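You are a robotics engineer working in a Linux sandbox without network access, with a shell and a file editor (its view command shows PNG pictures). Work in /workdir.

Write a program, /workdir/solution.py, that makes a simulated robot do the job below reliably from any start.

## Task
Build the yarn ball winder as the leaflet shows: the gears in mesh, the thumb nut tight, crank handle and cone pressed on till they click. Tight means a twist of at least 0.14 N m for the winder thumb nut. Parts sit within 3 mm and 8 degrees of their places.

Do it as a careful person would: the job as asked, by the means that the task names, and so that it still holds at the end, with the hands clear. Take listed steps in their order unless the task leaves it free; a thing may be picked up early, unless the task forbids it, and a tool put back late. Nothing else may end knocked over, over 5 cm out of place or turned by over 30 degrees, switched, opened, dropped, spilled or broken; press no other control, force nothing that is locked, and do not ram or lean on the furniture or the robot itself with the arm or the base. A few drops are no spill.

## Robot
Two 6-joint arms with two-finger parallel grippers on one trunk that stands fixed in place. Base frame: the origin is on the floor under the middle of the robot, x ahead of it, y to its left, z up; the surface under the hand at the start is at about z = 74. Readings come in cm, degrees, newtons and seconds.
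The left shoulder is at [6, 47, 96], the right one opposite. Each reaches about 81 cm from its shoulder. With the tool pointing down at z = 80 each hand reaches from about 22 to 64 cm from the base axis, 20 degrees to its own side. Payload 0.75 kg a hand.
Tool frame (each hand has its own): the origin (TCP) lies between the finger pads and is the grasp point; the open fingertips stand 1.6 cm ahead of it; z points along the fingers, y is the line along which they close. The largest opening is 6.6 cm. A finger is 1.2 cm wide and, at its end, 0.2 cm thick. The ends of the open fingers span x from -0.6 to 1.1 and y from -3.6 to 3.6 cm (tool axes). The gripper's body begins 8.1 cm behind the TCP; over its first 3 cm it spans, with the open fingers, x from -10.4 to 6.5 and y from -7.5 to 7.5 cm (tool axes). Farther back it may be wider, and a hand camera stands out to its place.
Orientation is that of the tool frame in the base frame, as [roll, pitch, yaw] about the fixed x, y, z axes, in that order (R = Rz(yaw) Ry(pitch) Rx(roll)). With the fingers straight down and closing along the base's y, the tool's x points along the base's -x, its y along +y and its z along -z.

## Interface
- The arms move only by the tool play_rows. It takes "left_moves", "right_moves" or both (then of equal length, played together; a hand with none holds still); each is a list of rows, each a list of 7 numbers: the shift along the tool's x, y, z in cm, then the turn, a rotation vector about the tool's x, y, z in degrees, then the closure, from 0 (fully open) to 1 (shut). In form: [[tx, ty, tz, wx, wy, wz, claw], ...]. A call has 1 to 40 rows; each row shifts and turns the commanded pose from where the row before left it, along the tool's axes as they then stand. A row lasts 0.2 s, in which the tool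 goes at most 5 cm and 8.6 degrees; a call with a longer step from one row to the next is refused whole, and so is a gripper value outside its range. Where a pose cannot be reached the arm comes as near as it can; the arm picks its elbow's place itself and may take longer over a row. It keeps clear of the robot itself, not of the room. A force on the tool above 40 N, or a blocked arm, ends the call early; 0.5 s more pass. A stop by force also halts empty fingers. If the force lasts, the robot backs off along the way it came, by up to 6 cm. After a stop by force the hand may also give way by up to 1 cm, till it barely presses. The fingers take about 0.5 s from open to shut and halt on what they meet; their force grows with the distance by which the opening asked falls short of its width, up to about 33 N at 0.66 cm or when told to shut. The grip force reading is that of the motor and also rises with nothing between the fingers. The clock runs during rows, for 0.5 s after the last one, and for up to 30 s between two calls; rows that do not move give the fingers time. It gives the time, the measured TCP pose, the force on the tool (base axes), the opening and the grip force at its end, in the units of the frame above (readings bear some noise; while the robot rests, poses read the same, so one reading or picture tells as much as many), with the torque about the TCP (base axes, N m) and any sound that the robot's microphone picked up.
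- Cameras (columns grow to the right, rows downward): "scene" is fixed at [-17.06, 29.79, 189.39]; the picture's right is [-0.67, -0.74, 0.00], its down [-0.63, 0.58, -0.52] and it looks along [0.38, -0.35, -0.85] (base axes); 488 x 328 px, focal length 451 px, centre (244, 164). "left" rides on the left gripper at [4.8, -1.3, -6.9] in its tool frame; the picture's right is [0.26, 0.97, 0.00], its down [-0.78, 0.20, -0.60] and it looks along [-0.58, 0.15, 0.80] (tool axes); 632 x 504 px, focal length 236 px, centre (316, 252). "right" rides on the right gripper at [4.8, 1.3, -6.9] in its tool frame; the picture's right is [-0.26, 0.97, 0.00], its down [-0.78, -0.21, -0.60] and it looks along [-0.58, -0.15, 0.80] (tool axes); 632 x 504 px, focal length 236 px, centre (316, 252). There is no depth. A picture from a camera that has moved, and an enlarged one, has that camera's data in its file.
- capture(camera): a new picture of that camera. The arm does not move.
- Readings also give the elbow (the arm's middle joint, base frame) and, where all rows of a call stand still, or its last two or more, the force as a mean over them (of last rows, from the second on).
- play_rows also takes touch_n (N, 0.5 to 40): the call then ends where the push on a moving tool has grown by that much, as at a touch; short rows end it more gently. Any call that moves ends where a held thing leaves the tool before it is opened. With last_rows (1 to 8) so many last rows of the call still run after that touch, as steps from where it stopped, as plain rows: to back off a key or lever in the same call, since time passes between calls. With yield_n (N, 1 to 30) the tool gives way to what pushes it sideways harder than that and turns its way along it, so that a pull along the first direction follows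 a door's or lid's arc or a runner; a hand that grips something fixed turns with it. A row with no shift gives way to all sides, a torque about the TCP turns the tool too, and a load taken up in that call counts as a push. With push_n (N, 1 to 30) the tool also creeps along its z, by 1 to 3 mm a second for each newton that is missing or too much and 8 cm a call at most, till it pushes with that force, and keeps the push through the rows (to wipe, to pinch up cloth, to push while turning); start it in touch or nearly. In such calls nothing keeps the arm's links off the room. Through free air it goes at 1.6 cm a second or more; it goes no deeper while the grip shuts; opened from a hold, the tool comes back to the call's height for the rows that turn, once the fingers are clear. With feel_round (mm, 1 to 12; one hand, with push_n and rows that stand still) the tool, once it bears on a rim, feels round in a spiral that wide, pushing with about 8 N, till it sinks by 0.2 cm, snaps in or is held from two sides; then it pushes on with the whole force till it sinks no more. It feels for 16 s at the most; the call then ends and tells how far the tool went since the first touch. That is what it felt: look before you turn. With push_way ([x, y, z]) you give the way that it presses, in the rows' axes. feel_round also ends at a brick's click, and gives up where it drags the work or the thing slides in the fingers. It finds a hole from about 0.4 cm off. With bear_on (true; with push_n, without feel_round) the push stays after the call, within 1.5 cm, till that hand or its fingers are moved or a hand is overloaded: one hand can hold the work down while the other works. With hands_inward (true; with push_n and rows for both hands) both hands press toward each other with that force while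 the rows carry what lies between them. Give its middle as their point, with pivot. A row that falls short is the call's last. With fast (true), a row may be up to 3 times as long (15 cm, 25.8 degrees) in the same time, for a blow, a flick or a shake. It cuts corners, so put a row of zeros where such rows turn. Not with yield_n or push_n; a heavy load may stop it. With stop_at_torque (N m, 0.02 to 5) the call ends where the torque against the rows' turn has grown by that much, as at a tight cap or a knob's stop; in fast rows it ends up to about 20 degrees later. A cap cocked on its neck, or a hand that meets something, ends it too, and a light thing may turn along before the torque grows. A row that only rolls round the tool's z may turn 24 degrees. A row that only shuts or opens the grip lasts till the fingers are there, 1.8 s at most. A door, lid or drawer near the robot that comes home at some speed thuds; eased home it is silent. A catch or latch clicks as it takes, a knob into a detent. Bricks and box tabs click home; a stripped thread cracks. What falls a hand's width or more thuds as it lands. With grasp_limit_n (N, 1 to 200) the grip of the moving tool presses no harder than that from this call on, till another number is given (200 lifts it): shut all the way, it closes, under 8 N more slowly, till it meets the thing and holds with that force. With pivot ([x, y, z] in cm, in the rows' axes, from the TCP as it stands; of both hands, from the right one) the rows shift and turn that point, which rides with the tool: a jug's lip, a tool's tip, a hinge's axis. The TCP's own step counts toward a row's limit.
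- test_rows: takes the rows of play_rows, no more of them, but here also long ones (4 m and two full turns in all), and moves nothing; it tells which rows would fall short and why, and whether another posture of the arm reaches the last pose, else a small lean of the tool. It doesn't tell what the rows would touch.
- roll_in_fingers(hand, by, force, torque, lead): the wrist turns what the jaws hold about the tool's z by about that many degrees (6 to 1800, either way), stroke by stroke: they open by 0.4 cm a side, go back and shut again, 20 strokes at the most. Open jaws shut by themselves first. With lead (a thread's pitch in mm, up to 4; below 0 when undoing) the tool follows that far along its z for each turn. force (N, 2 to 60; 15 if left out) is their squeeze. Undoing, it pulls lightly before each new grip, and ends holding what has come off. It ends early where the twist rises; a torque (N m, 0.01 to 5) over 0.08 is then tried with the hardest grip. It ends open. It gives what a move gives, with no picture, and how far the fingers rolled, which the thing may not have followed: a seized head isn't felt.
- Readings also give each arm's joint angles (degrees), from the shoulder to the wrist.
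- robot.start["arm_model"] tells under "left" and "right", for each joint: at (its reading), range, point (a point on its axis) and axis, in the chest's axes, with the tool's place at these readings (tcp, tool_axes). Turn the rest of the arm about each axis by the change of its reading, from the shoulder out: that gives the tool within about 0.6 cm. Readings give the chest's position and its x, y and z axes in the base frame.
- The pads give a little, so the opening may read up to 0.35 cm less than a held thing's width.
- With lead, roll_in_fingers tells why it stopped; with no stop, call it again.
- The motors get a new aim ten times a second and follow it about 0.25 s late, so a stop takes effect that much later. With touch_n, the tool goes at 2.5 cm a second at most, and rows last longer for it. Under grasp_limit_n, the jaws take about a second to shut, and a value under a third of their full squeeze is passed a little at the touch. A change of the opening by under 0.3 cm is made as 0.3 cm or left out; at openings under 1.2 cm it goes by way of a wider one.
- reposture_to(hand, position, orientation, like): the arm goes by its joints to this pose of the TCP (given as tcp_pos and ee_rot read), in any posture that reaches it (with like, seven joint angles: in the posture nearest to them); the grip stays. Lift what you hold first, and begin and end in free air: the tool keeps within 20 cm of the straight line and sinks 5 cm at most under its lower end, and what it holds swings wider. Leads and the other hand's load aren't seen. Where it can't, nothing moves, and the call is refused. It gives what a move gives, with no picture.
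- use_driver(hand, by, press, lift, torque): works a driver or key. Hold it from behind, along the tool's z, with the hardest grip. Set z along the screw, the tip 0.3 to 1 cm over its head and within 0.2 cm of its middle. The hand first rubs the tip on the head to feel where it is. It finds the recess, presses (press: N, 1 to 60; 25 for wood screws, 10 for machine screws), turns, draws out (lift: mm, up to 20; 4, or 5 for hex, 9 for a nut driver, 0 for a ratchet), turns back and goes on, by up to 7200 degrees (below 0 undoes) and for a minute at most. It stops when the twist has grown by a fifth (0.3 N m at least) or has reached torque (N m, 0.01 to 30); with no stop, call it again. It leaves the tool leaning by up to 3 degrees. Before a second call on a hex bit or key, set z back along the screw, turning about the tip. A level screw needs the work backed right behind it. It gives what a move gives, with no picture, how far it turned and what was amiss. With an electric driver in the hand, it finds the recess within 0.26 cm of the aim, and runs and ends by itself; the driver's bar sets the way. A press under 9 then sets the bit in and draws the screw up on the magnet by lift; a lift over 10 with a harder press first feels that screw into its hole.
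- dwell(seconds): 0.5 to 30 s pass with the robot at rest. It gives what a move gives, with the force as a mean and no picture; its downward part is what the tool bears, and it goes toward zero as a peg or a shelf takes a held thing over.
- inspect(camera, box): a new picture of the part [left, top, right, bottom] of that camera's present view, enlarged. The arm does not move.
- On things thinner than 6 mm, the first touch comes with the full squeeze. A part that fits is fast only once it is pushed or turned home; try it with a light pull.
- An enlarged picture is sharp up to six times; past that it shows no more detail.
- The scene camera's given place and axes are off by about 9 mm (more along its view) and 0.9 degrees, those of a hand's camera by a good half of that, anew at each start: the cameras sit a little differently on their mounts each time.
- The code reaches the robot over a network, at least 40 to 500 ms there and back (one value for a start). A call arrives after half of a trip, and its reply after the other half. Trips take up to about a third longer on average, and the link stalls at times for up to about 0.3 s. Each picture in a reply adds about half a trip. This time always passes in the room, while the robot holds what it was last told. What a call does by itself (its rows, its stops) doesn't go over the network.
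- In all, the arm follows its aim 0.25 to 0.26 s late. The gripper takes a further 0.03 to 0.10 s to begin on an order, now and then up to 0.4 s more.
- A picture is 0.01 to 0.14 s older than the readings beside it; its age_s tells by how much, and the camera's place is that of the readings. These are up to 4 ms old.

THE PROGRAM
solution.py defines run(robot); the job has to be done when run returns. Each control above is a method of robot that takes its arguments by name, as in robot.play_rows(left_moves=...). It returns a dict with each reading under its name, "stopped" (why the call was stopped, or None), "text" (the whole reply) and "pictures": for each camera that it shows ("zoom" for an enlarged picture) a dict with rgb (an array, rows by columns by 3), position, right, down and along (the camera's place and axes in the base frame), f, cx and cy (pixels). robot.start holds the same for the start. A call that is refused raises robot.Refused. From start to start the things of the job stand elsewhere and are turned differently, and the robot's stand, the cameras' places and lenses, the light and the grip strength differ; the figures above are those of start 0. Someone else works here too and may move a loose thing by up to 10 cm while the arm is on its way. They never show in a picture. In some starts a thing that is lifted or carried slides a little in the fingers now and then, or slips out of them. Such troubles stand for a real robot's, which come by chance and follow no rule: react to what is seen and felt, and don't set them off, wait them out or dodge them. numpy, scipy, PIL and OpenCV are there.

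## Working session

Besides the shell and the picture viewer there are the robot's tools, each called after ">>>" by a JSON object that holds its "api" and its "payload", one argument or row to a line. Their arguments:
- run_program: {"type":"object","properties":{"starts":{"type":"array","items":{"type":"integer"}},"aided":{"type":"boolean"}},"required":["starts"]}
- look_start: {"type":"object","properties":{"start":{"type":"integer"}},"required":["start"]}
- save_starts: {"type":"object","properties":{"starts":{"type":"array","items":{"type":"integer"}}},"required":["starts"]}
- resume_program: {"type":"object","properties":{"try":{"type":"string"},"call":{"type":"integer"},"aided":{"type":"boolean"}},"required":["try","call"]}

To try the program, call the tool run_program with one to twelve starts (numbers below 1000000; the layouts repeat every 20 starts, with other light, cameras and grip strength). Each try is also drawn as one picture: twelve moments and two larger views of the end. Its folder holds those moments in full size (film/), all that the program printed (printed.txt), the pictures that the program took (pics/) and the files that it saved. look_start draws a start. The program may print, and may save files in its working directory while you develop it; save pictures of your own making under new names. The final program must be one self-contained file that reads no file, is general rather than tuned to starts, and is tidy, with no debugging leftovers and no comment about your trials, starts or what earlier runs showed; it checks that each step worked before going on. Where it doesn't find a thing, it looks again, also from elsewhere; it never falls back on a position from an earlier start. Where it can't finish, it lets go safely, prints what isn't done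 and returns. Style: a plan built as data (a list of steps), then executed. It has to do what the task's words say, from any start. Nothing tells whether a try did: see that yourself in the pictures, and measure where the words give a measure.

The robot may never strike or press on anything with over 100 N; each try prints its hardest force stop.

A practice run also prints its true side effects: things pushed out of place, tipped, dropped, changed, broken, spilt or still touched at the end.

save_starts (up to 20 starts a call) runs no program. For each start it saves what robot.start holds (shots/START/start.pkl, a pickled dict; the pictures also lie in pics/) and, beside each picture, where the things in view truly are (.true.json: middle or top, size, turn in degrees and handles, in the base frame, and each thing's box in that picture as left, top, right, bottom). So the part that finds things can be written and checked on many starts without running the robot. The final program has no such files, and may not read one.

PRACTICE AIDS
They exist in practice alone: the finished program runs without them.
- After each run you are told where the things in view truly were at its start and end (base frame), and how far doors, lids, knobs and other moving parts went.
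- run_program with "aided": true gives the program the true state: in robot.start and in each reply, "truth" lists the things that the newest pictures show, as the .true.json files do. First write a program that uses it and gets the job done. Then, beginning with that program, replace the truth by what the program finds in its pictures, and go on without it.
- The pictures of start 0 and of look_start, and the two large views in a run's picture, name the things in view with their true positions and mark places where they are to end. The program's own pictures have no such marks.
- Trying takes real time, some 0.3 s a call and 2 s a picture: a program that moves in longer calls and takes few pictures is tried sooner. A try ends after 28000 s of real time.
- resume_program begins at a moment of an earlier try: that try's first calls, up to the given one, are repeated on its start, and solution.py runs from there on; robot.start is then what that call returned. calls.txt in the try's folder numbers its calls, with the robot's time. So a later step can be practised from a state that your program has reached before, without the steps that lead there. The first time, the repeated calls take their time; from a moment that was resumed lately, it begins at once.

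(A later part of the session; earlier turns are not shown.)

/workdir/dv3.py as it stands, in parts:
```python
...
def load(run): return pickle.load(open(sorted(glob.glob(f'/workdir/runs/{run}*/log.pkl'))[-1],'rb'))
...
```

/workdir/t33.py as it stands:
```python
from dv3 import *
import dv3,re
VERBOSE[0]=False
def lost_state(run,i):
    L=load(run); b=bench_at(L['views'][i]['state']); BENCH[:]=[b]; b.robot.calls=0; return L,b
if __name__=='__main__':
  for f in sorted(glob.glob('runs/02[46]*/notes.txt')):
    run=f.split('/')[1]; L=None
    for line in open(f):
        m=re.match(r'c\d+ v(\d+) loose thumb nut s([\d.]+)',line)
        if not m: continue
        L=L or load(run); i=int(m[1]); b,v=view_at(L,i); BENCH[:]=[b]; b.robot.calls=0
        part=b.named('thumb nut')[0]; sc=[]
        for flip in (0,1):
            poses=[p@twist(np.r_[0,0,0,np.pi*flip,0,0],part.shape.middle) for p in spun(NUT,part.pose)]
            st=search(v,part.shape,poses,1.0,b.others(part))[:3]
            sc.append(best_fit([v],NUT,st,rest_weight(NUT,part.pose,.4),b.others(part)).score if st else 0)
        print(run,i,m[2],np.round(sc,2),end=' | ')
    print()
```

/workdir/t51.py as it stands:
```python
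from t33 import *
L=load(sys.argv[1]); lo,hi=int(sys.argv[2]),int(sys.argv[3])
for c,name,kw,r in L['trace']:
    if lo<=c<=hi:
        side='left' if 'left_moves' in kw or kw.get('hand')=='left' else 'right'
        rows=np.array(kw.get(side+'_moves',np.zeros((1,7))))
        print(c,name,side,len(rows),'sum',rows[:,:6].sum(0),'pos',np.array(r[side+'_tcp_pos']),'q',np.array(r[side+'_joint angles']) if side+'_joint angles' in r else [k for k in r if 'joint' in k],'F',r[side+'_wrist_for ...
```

```bash
cd /workdir && cat > t60.py <<'E'
import pickle,glob,numpy as np
np.set_printoptions(precision=1,suppress=True,linewidth=200)
for f in sorted(glob.glob('runs/02[6-9]*/log.pkl')+glob.glob('runs/03*/log.pkl')):
    tr=pickle.load(open(f,'rb'))['trace']
    R=[(r['right_elbow'][1],c,r['right_elbow'],r['right_joint angles'],r['stopped']) for c,n,kw,r in tr if 'right_elbow' in r]
    L=[(r['left_elbow'][1],c,r['left_elbow'],r['left_joint angles'],r['stopped']) for c,n,kw,r in tr if 'left_elbow' in r]
    if not R: continue
    m=min(R,key=lambda t:t[0]); l=max(L,key=lambda t:t[0])
    print(f[5:-8],m[1],np.array(m[2]),np.array(m[3]),(m[4] or '')[:40],'| L',np.array(l[2]))
E
python t60.py
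```

```text
026_start12 4 [  0.  -50.2 125.8] [ 27.7 -24.1   0.  113.2   0.1  89.9  12.7]  | L [  1.6  50.  126.1]
026_start2 33 [  0.  -50.2 125.8] [ 27.7 -24.1   0.  113.3   0.   89.9  12.6]  | L [  1.4  50.1 126.1]
026_start3 617 [ -0.1 -50.3 125.8] [ 28.2 -24.2   0.  112.3   0.5  87.9  10.3]  | L [  1.7  50.1 126.1]
026_start4 166 [ -0.6 -50.4 125.7] [ 27.  -25.2   0.  114.4   3.2  89.9  11.6]  | L [  1.6  50.1 126.1]
026_start5 501 [ -0.3 -50.3 125.8] [ 27.8 -24.6   0.  113.   -0.3  90.9  12.3]  | L [  1.6  50.1 126.1]
026_start7 172 [ -0.6 -50.6 125.6] [ 28.2 -25.4   0.  114.    0.7  88.1  11.4]  | L [  1.   50.1 126. ]
026_start8 396 [ 30.7 -50.5 113.7] [  -8.    43.4    0.    87.7    5.9   99.3 -162.8]  | L [  1.1  50.3 126. ]
026_start9 4 [  0.  -50.2 125.8] [ 27.8 -24.1   0.  113.    0.1  90.2  12.9]  | L [  0.9  50.4 126. ]
027_start27 187 [ -0.3 -50.4 125.7] [ 28.4 -24.7   0.  113.1   0.4  88.9  11.8]  | L [  0.9  50.2 126. ]
027_start32 383 [ 31.1 -53.4 112.2] [ -14.3   46.8    0.    75.    22.5  105.9 -148.6]  | L [  1.3  50.4 126. ]
027_start34 61 [ -0.  -50.3 125.8] [ 28.4 -24.2   0.  112.3  -2.1  91.3  12.1]  | L [  1.2  50.1 126.1]
027_start35 467 [ -0.1 -50.3 125.8] [ 27.9 -24.4   0.  113.   -1.8  91.7  13.6]  | L [  1.5  50.  126.1]
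027_start36 31 [ -0.1 -50.2 125.8] [ 27.6 -24.1   0.  113.4  -0.1  90.2  12.5]  | L [  1.3  50.3 126. ]
027_start37 293 [ -0.2 -50.4 125.8] [ 28.5 -24.5   0.  113.8  -1.5  88.4  11.6]  | L [  1.2  50.  126.1]
027_start38 187 [ -0.4 -50.6 125.7] [ 29.1 -25.    0.  115.1  -4.8  91.7  12.2]  | L [  1.   50.5 126. ]
027_start39 81 [  0.1 -50.5 125.8] [ 30.4 -24.2   0.  113.1  -3.3  89.5  16.3]  | L [  0.8  50.3 126. ]
028_start30 35 [  0.  -50.2 125.8] [ 27.7 -24.1   0.  113.4   0.   89.6  12.6]  | L [  1.5  50.  126.1]
028_start31 4 [  0.  -50.2 125.8] [ 27.8 -24.1   0.  113.5  -0.2  90.   13. ]  | L [  1.1  50.3 126. ]
028_start32 354 [ 20.4 -52.1 122.5] [-19.3  18.7   0.  134.5 111.5  39.2  30. ]  | L [  1.1  50.5 126. ]
028_start33 364 [ 26.2 -51.9 118.4] [-13.7  31.6   0.   99.7  42.4  66.8  51.6]  | L [  1.4  50.  126.1]
028_start37 525 [ 23.8 -53.1 120.1] [-19.   26.7   0.  109.3  48.1  72.8  43.3]  | L [  1.   50.1 126. ]
028_start46 429 [ 29.7 -51.  114.9] [  -9.6   40.7    0.    89.8   15.6   96.7 -139.2]  | L [  1.6  50.1 126.1]
028_start49 191 [ -0.2 -50.2 125.8] [ 26.9 -24.4   0.  113.7   1.1  91.1  10.7]  | L [  1.   50.3 126. ]
029_start40 384 [ 22.6 -51.4 121.3] [-14.8  22.9   0.  119.9  73.3  55.   45. ]  | L [  1.6  50.  126.1]
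029_start41 536 [ -0.5 -50.3 125.7] [ 26.9 -24.9   0.  113.4   3.   90.3  14.5]  | L [  1.4  50.2 126.1]
029_start42 40 [ -0.3 -50.3 125.7] [ 27.3 -24.7   0.  114.1  -0.1  89.5  12.2]  | L [  0.9  50.2 126. ]
029_start43 422 [ -0.1 -50.3 125.8] [ 28.3 -24.3   0.  113.3   0.   87.4  10.8]  | L [  1.8  50.  126.1]
029_start44 473 [ -0.7 -50.4 125.6] [ 27.  -25.4   0.  114.2   3.6  89.8  11.7]  | L [  1.1  50.2 126. ]
029_start52 434 [ 32.1 -51.4 111.3] [  -9.6   48.7    0.    77.1   20.   104.8 -142.6]  | L [  1.4  50.1 126.1]
029_start54 538 [ -0.4 -50.4 125.7] [ 27.7 -24.8   0.  112.6  -2.   90.5  11.8]  | L [  1.6  50.3 126.1]
030_start45 485 [ 25.1 -52.3 119.3] [-15.5  29.2   0.  110.3  53.3  70.5  40. ]  | L [  1.6  50.  126.1]
030_start47 201 [ -0.4 -50.4 125.7] [ 27.9 -24.8   0.  113.8   0.8  88.4  11.7]  | L [  1.   50.1 126. ]
030_start48 296 [ -0.3 -50.2 125.8] [ 26.5 -24.6   0.  113.7   3.   89.9  14.9]  | L [  1.4  50.1 126.1]
030_start50 291 [ 28.7 -50.7 116.1] [-9.2 37.7  0.  94.  55.5 71.1 53.3]  | L [  1.4  50.2 126.1]
030_start51 476 [  0.1 -50.3 125.8] [ 29.  -23.9   0.  112.8  -5.7  92.3  12.2]  | L [  1.3  50.2 126.1]
030_start53 379 [ 24.2 -51.6 120.1] [-14.3  26.7   0.  121.3  74.2  47.6  41.8]  | L [  1.3  50.1 126.1]
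030_start63 429 [ 24.2 -51.6 120.2] [-14.1  26.5   0.  121.9  79.6  48.2  38.1]  | L [  1.8  50.  126.1]
031_start55 626 [ -1.  -56.8 124.1] [ 54.4 -34.4   0.  140.5 -43.5  40.   60.6]  | L [  1.   50.3 126. ]
031_start56 206 [  7.5 -56.3 125.1] [ 98.9 -29.1   0.  156.5 -56.1  60.6 119.6]  | L [  1.6  50.1 126.1]
031_start57 468 [ 25.4 -52.1 119.1] [-14.8  29.7   0.  111.1  52.2  69.2  39.2]  | L [  1.1  50.1 126. ]
031_start58 317 [ -3.8 -56.2 123.5] [ 43.3 -37.2   0.  156.2  30.7  27.2 -39.7] stopped in row 19 (right hand): the forc | L [  1.3  50.1 126.1]
031_start59 466 [  8.3 -58.  124.4] [101.6 -32.8   0.  144.2 -26.2 102.2 111. ] stopped in row 24 (right hand): the arm  | L [  1.3  50.1 126.1]
031_start60 131 [ -2.5 -56.  124. ] [ 46.6 -35.1   0.  146.6 -16.2  34.6  20. ] stopped in row 21 (right hand): the forc | L [  1.8  49.9 126.2]
```

View /workdir/runs/031_start60/film.png

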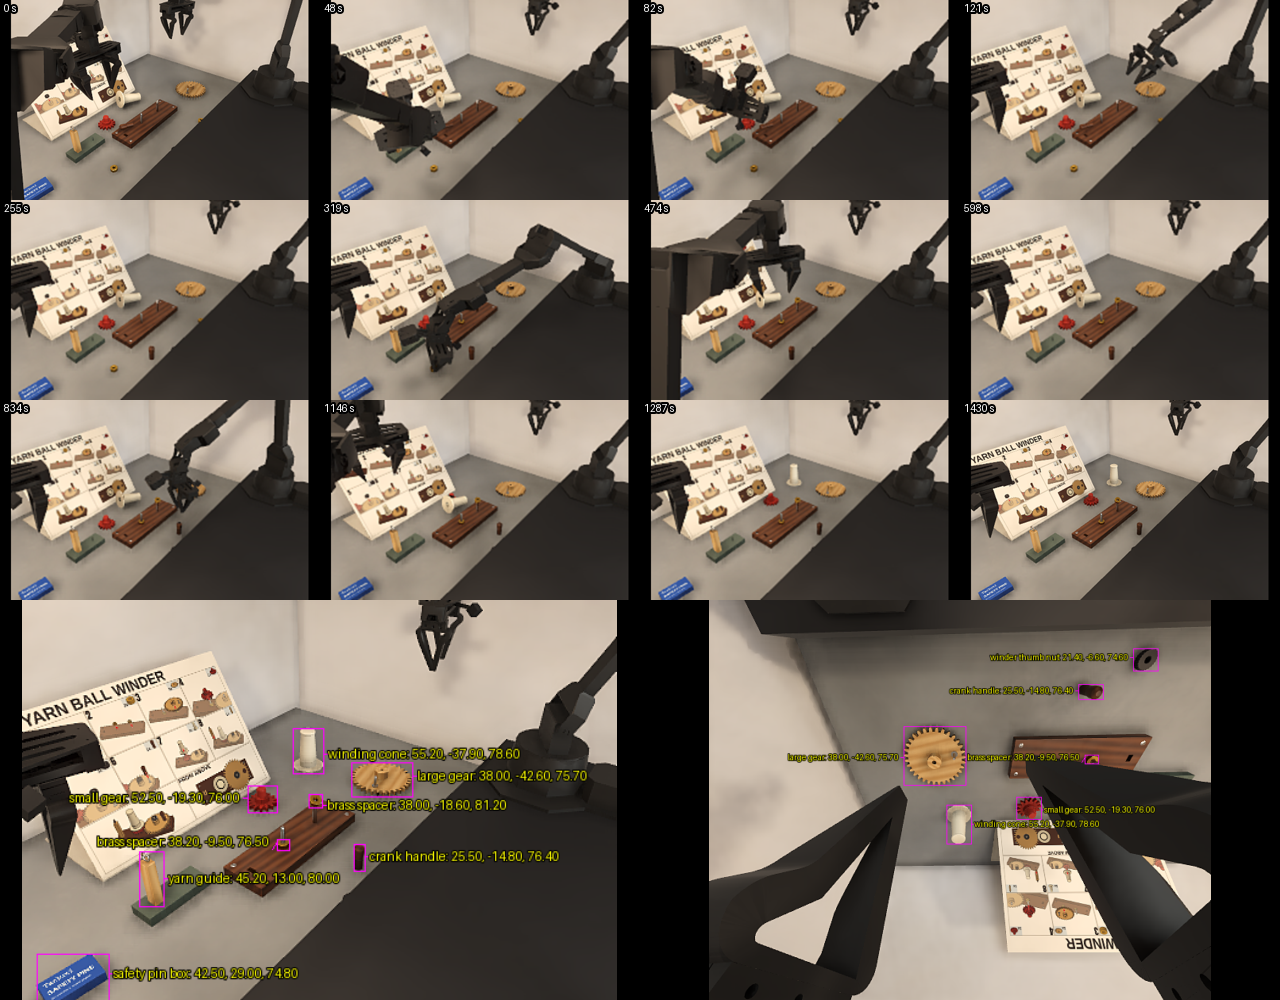

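```bash
cd /workdir && cat > t61.py <<'E'
import pickle,glob,numpy as np
np.set_printoptions(precision=1,suppress=True,linewidth=200)
for run,c0 in (('031_start58',317),('031_start59',466),('031_start60',131),('031_start55',626),('031_start56',206)):
    tr=pickle.load(open(f'runs/{run}/log.pkl','rb'))['trace']
    for c,n,kw,r in tr:
        if c0-1<=c<=c0+1:
            print(run,c,n,np.array(r['right_tcp_pos']),np.array(r['right_ee_rot']),'F',np.array(r['right_wrist_force']),np.array(r['right_joint angles']),(r['stopped'] or '')[:400])
E
python t61.py
```

```text
031_start58 316 play_rows [ 31.5 -13.   91.7] [-176.6    3.6  160.8] F [ 0.7  1.4 -6.9] [55.2 18.9  0.  92.4 -4.6 71.1 76. ] 
031_start58 317 play_rows [ 20.7 -26.8  93.5] [ 175.7   39.1 -121.8] F [ 5.   4.6 -6.3] [ 43.3 -37.2   0.  156.2  30.7  27.2 -39.7] stopped in row 19 (right hand): the force on the tool passed its limit at 40 N (the readings are from after the stop); the commanded pose is now the measured one
031_start58 318 reposture_to [ 20.6 -26.8  93.4] [ 175.8   38.8 -121.3] F [1.5 1.  4. ] [ 43.2 -37.2   0.  156.2  30.9  27.6 -40.4] 
031_start59 466 play_rows [ 13.2 -39.   98.7] [-154.7   35.2 -179.1] F [-5.2 -0.7 -3. ] [101.6 -32.8   0.  144.2 -26.2 102.2 111. ] stopped in row 24 (right hand): the arm was blocked (upper arm on something outside); the commanded pose is now the measured one
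031_start59 467 reposture_to [ 13.2 -39.   98.7] [-154.7   35.1 -179. ] F [-1.1  2.   3.5] [101.6 -32.7   0.  144.1 -26.2 102.1 110.9] 
031_start60 131 play_rows [ 26.7 -29.6  96.8] [-175.5   35.8 -141.4] F [5.5 3.9 0.8] [ 46.6 -35.1   0.  146.6 -16.2  34.6  20. ] stopped in row 21 (right hand): the force on the tool passed its limit at 40 N (the readings are from after the stop); the commanded pose is now the measured one
031_start60 132 reposture_to [ 26.8 -29.8  96.8] [-175.4   35.7 -141.8] F [ 2.5 -0.8  2.1] [ 46.6 -34.9   0.  146.6 -16.8  34.7  20.8] 
031_start55 626 play_rows [ 30.  -28.6 102.6] [-178.8   48.7 -160. ] F [5.3 5.8 2.1] [ 54.4 -34.4   0.  140.5 -43.5  40.   60.6] 
031_start55 627 play_rows [ 30.  -28.6 102.6] [-178.7   48.6 -160. ] F [4.2 5.5 1.4] [ 54.5 -34.4   0.  140.6 -43.5  40.   60.6] 
031_start56 206 play_rows [ 17.7 -28.6  93.2] [ 175.5   46.7 -169.9] F [-1.1  7.6  0.4] [ 98.9 -29.1   0.  156.5 -56.1  60.6 119.6] 
031_start56 207 play_rows [ 17.7 -28.6  93.2] [ 175.4   46.7 -169.9] F [-1.   7.  -0.9] [ 99.  -29.1   0.  156.5 -56.1  60.6 119.6] 
```

```bash
cd /workdir && cat nt.sh ev.sh; grep -n "SETBACK\|move\|DROP\|STEP" runs/031_start57/notes.txt | sed -n '/cone/,$p' | cut -c1-190 | tail -40; echo; grep -n "SETBACK\|move\|DROP\|STEP" runs/031_start59/notes.txt | sed -n '/STEP yarn/,$p' | cut -c1-190
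```

```text
#!/bin/bash
# nt.sh run from to  -> notes of a stretch
grep -v " gear \(large\|small\)\| base base" /workdir/runs/$1*/notes.txt | sed -n "/STEP $2/,/STEP ${3:-zzz}/p" | sed 's/  */ /g;s/\[ /[/g;s/ \]/]/g' | cut -c1-${4:-130}
#!/bin/bash
# ev.sh run from to -> events
grep -E "STEP|SETBACK|found|move |DROP" /workdir/runs/$1*/notes.txt | sed -n "/${2:-STEP}/,/${3:-zzzz}/p" | sed 's/  */ /g;s/\[ /[/g;s/ \]/]/g;s/move //' | cut -c1-${4:-150}
283:c448 v148 STEP cone pressed on to the small gear
284:c448 v148 move cone right take table 51 52 2.71 4.72 [ 35.52 -23.08  76.49] [ 43.5 -37.   74. ] 0
290:c460 v151 move cone right held table 50 51 1.77 4.50 [ 35.46 -23.33  78.23] [ 43.5 -37.   74. ] 0
294:c469 v153 move cone right take seat 8 8 0.72 4.72 [ 43.58 -36.96  78.59] [53.08 -9.59 79.23] 0
300:c479 v156 move cone right held seat 8 8 0.72 4.80 [ 43.68 -36.9   80.31] [53.08 -9.59 79.23] 0
301:c482 v156 DROP cone [ 43.68 -36.61  88.34]
302:c482 v156 SETBACK dropped cone
304:c493 v158 move cone right take seat 8 8 0.72 4.72 [ 43.74 -36.64  78.45] [53.08 -9.59 79.23] 0
310:c503 v161 move cone right held seat 8 8 0.67 4.70 [ 43.52 -36.73  79.81] [53.08 -9.59 79.23] 0
343:c529 v173 SETBACK the right arm cannot reach that far
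344:c531 v173 SETBACK the right arm cannot reach that far
345:c533 v173 SETBACK the right arm cannot reach that far
346:c535 v173 SETBACK the right arm cannot reach that far
347:c538 v173 move cone right held table 3 1 1.20 4.70 [52.92 -9.67 86.49] [ 53.5 -39.5  74. ] 0
351:c548 v175 move cone right take seat 8 8 0.64 4.72 [ 53.61 -39.52  78.69] [53.06 -9.62 79.22] 0
357:c560 v178 move cone right held seat 8 8 0.65 4.70 [ 53.61 -39.66  80.1 ] [53.06 -9.62 79.22] 0
392:c595 v190 STEP yarn guide in its slot
393:c595 v190 move yarn guide left take seat 40 40 5.87 3.20 [63.15 10.18 79.75] [53.19 -1.38 76.06] 0
399:c609 v193 move yarn guide left held seat 41 41 4.40 2.80 [62.84 10.26 82.45] [53.19 -1.38 76.06] 0
400:c612 v193 DROP yarn guide [53.07 -1.51 83.2 ]
401:c612 v193 SETBACK dropped yarn g
402:c615 v193 move yarn guide left held seat 41 41 4.38 2.80 [53.29 -1.88 87.09] [53.19 -1.38 76.06] 0
408:c618 v195 SETBACK the left arm cannot reach that far
409:c621 v195 move yarn guide left held table 42 15 9.66 2.80 [53.25 -1.47 85.53] [41.  10.5 75.6] 0
413:c630 v197 move yarn guide right take seat 32 32 3.67 3.20 [40.9  10.68 79.67] [53.11 -1.36 75.94] 0
415:c635 v198 SETBACK the yarn guide is not where it was
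418:c692 v215 move yarn guide left take seat 44 46 5.70 3.20 [41.76 12.1  75.  ] [53.11 -1.36 75.94] 0
424:c704 v218 move yarn guide left held seat 44 46 4.51 2.80 [41.16 12.47 77.94] [53.11 -1.36 75.94] 0

326:c575 v174 STEP yarn guide in its slot
327:c575 v174 move yarn guide left take seat 16 16 1.03 3.20 [51.18 13.69 79.75] [43.52 -1.72 76.01] 0
333:c586 v177 move yarn guide left held seat 16 17 0.89 3.20 [51.01 13.84 81.95] [43.52 -1.72 76.01] 0
334:c589 v177 DROP yarn guide [50.85 13.86 85.63]
335:c589 v177 SETBACK dropped yarn g
336:c592 v177 move yarn guide left held seat 14 17 0.89 3.20 [50.53 14.2  87.52] [43.52 -1.72 76.01] 0
384:c685 v195 SETBACK the left arm cannot reach that far
385:c688 v195 move yarn guide left held table 122 31 10.88 3.20 [47.33  1.45 87.55] [39.59 12.57 74.8 ] 90
389:c699 v197 move yarn guide left take seat 40 53 6.80 3.20 [36.27 11.08 74.62] [43.37 -1.88 75.9 ] 1
395:c710 v200 move yarn guide left held seat 38 52 6.04 3.20 [36.67 11.36 77.69] [43.37 -1.88 75.9 ] 1
```

```bash
cd /workdir && sed -n '310,347p' runs/031_start57/notes.txt | grep -v " gear \(large\|small\)\| base base" | sed 's/  */ /g;s/\[ /[/g' | cut -c1-170; python t51.py 031_start57 520 538; echo; sed -n '336,385p' runs/031_start59/notes.txt | grep -v " gear \(large\|small\)\| base base" | sed 's/  */ /g;s/\[ /[/g' | cut -c1-170
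```

```text
c503 v161 move cone right held seat 8 8 0.67 4.70 [43.52 -36.73 79.81] [53.08 -9.59 79.23] 0
c505 v162 held cone s0.69 n129 d[0.02 0. -0.03] [-0. 0.1 -0. ]
c506 v163 miss [-0.07 -0.12 0.31] [0.1 -0.62 -0.06]
c509 v163 lined [-0.08 -0.04 2.35]
c511 v164 held cone s0.68 n126 d[-0.01 0.01 0.01] [3. -3.3 0.9]
c512 v165 lower 1.20 [0.38 0.4 2.05] [3.6 -3.85 0.94] [3. 2. 5.8]
c514 v166 held cone s0.70 n126 d[0.01 0. -0.01] [-0.1 0.2 -0. ]
c515 v167 miss [-0.24 -0.25 0.17] [-3.06 3.35 -0.97]
c519 v168 held cone s0.73 n126 d[0.01 0. -0. ] [0. 0.1 -0. ]
c520 v169 miss [0.06 0.04 -0.06] [0.02 -0.16 0.22]
c523 v169 lined [-0.12 -0.14 1.83]
c525 v170 held cone s0.72 n124 d[0.01 0.01 0. ] [2.1 -2.4 0.4]
c526 v171 lower 1.20 [0.37 0.37 2.32] [2.71 -3.04 0.5 ] [-4.6 -4.2 -0.3]
c528 v172 held cone s0.71 n124 d[-0.01 -0. 0.01] [0. -0.1 -0. ]
c529 v173 miss [-0.51 -0.51 -0.94] [-2.98 3.46 -0.46]
c529 v173 SETBACK the right arm cannot reach that far
c531 v173 SETBACK the right arm cannot reach that far
c533 v173 SETBACK the right arm cannot reach that far
c535 v173 SETBACK the right arm cannot reach that far
c538 v173 move cone right held table 3 1 1.20 4.70 [52.92 -9.67 86.49] [53.5 -39.5 74. ] 0
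521 play_rows right 5 sum [-0.254 -0.071 -0.593  0.256 -1.277 -0.299] pos [53.37 -9.03 87.  ] q [39.3 60.5  0.  27.1 -1.9 87.6 -0.8] F [6.6, 5.1, -4.0] None 
522 play_rows right 5 sum [ 0.257  0.343  0.833  0.085  1.18  -0.407] pos [53.36 -9.   87.3 ] q [39.4 60.4  0.  26.6 -2.2 88.1 -0.9] F [-0.1, -0.8, 0.5] None 
523 play_rows right 4 sum [-0.064  0.084 -0.169 -0.281 -0.103  0.201] pos [53.3  -9.04 87.14] q [39.5 60.5  0.  26.8 -2.2 88.  -0.9] F [9.8, 8.4, 0.4] None 
524 play_rows right 9 sum [-0.198  0.007 -0.194 -0.071 -1.251  0.065] pos [53.53 -8.8  87.61] q [39.5 59.9  0.  27.1 -2.1 87.1 -0.8] F [-4.6, -4.2, -0.3] None 
527 play_rows right 5 sum [-0.179 -0.012 -0.873 -0.01   0.037 -0.   ] pos [53.59 -8.72 88.8 ] q [39.5 60.2  0.  24.3 -2.1 89.2 -0.8] F [-14.8, -12.9, -2.1] None 
530 reposture_to right 1 sum [0. 0. 0. 0. 0. 0.] pos [53.53 -8.77 88.18] q [39.5 60.8  0.  24.2 -2.  89.3 -0.8] F [0.5, 0.2, 2.4] None 
531 play_rows right 2 sum [0. 0. 0. 0. 0. 0.] pos [53.52 -8.78 88.13] q [39.5 60.8  0.  24.2 -2.  89.3 -0.8] F [-1.3, -0.1, 2.5] None 
532 reposture_to right 1 sum [0. 0. 0. 0. 0. 0.] pos [53.34 -8.93 87.2 ] q [39.5 61.6  0.  24.4 -2.  89.4 -0.8] F [-13.9, -12.4, -1.4] None 
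533 play_rows right 2 sum [0. 0. 0. 0. 0. 0.] pos [53.34 -8.93 87.15] q [39.5 61.7  0.  24.3 -2.  89.4 -0.8] F [-14.7, -12.4, -0.8] None 
534 reposture_to right 1 sum [0. 0. 0. 0. 0. 0.] pos [53.27 -9.02 86.51] q [39.4 62.1  0.  24.7 -2.1 89.3 -0.8] F [-10.9, -8.3, 1.2] None 
535 play_rows right 2 sum [0. 0. 0. 0. 0. 0.] pos [53.27 -9.02 86.5 ] q [39.4 62.1  0.  24.7 -2.1 89.3 -0.8] F [-9.7, -8.1, 1.6] None 
536 reposture_to right 1 sum [0. 0. 0. 0. 0. 0.] pos [53.24 -9.1  85.93] q [39.4 62.5  0.  25.  -2.1 89.  -0.8] F [-9.0, -7.4, 0.5] None 
537 play_rows right 2 sum [0. 0. 0. 0. 0. 0.] pos [53.24 -9.1  85.9 ] q [39.4 62.6  0.  25.  -2.1 89.  -0.8] F [-8.6, -7.5, 1.1] None 
538 play_rows right 7 sum [-0.468  0.121 -2.625 -0.317 -1.165  0.152] pos [53.34 -8.93 88.12] q [39.5 66.2  0.  13.5 -2.1 96.4 -0.9] F [-0.7, -1.5, 1.1] None 

c592 v177 move yarn guide left held seat 14 17 0.89 3.20 [50.53 14.2 87.52] [43.52 -1.72 76.01] 0
c594 v178 held yarn guide s0.34 n61 d[-0.01 0.6 -0.92] [34.4 -1.5 -0.4]
c595 v179 miss [-1.06 -3.75 -0.03] [-35.07 2.3 -0.5 ]
c599 v180 held yarn guide s0.36 n72 d[0. 0.22 -0.61] [21.1 -1.4 -0.2]
c600 v181 miss [-0.06 -1.79 0.32] [-21.19 1.13 0.16]
c606 v182 held yarn guide s0.49 n73 d[0. 0.03 -0.39] [35.4 -0.2 0.1]
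c607 v183 miss [-0.13 -2.29 -0.41] [-35.58 0.59 -0.14]
c613 v184 held yarn guide s0.37 n70 d[0.03 -0.27 -0.32] [3.5 -1.2 1.1]
c614 v185 miss [-0.57 -0.27 0.1 ] [-3.41 1.05 -1.45]
c626 v185 lined [0.84 0.51 3.31]
c629 v186 held yarn guide s0.37 n64 d[0.08 0.42 0.11] [7.2 -0.7 -5.9]
c630 v187 lower 0.95 [1.15 1.42 3.46] [6.16 -2.05 -4.92] [5.2 -4.1 2.4]
c632 v188 held yarn guide s0.42 n66 d[0.03 0.15 -0.12] [1.5 1.1 -3.1]
c633 v189 miss [-0.93 -1.62 -0.89] [-8.47 0.68 8.03]
c644 v190 held yarn guide s0.42 n67 d[0.01 -0.04 0.03] [-0.4 -0. -0. ]
c645 v191 miss [-3.9 -2.54 -2.84] [1.26 2.33 -3.73]
c656 v192 held yarn guide s0.40 n67 d[-0.01 0.03 -0.02] [0.3 -0.1 -0.1]
c657 v193 miss [-4.13 -2.79 -2.9 ] [1.54 2.18 -4.74]
c668 v194 held yarn guide s0.39 n68 d[-0. 0.02 -0.05] [1. 0.2 -0.1]
c669 v195 miss [-4.18 -2.97 -2.93] [0.96 1.74 -4.93]
c685 v195 lined [4.21 3.04 5.29]
c685 v195 SETBACK the left arm cannot reach that far
c688 v195 move yarn guide left held table 122 31 10.88 3.20 [47.33 1.45 87.55] [39.59 12.57 74.8 ] 90
```

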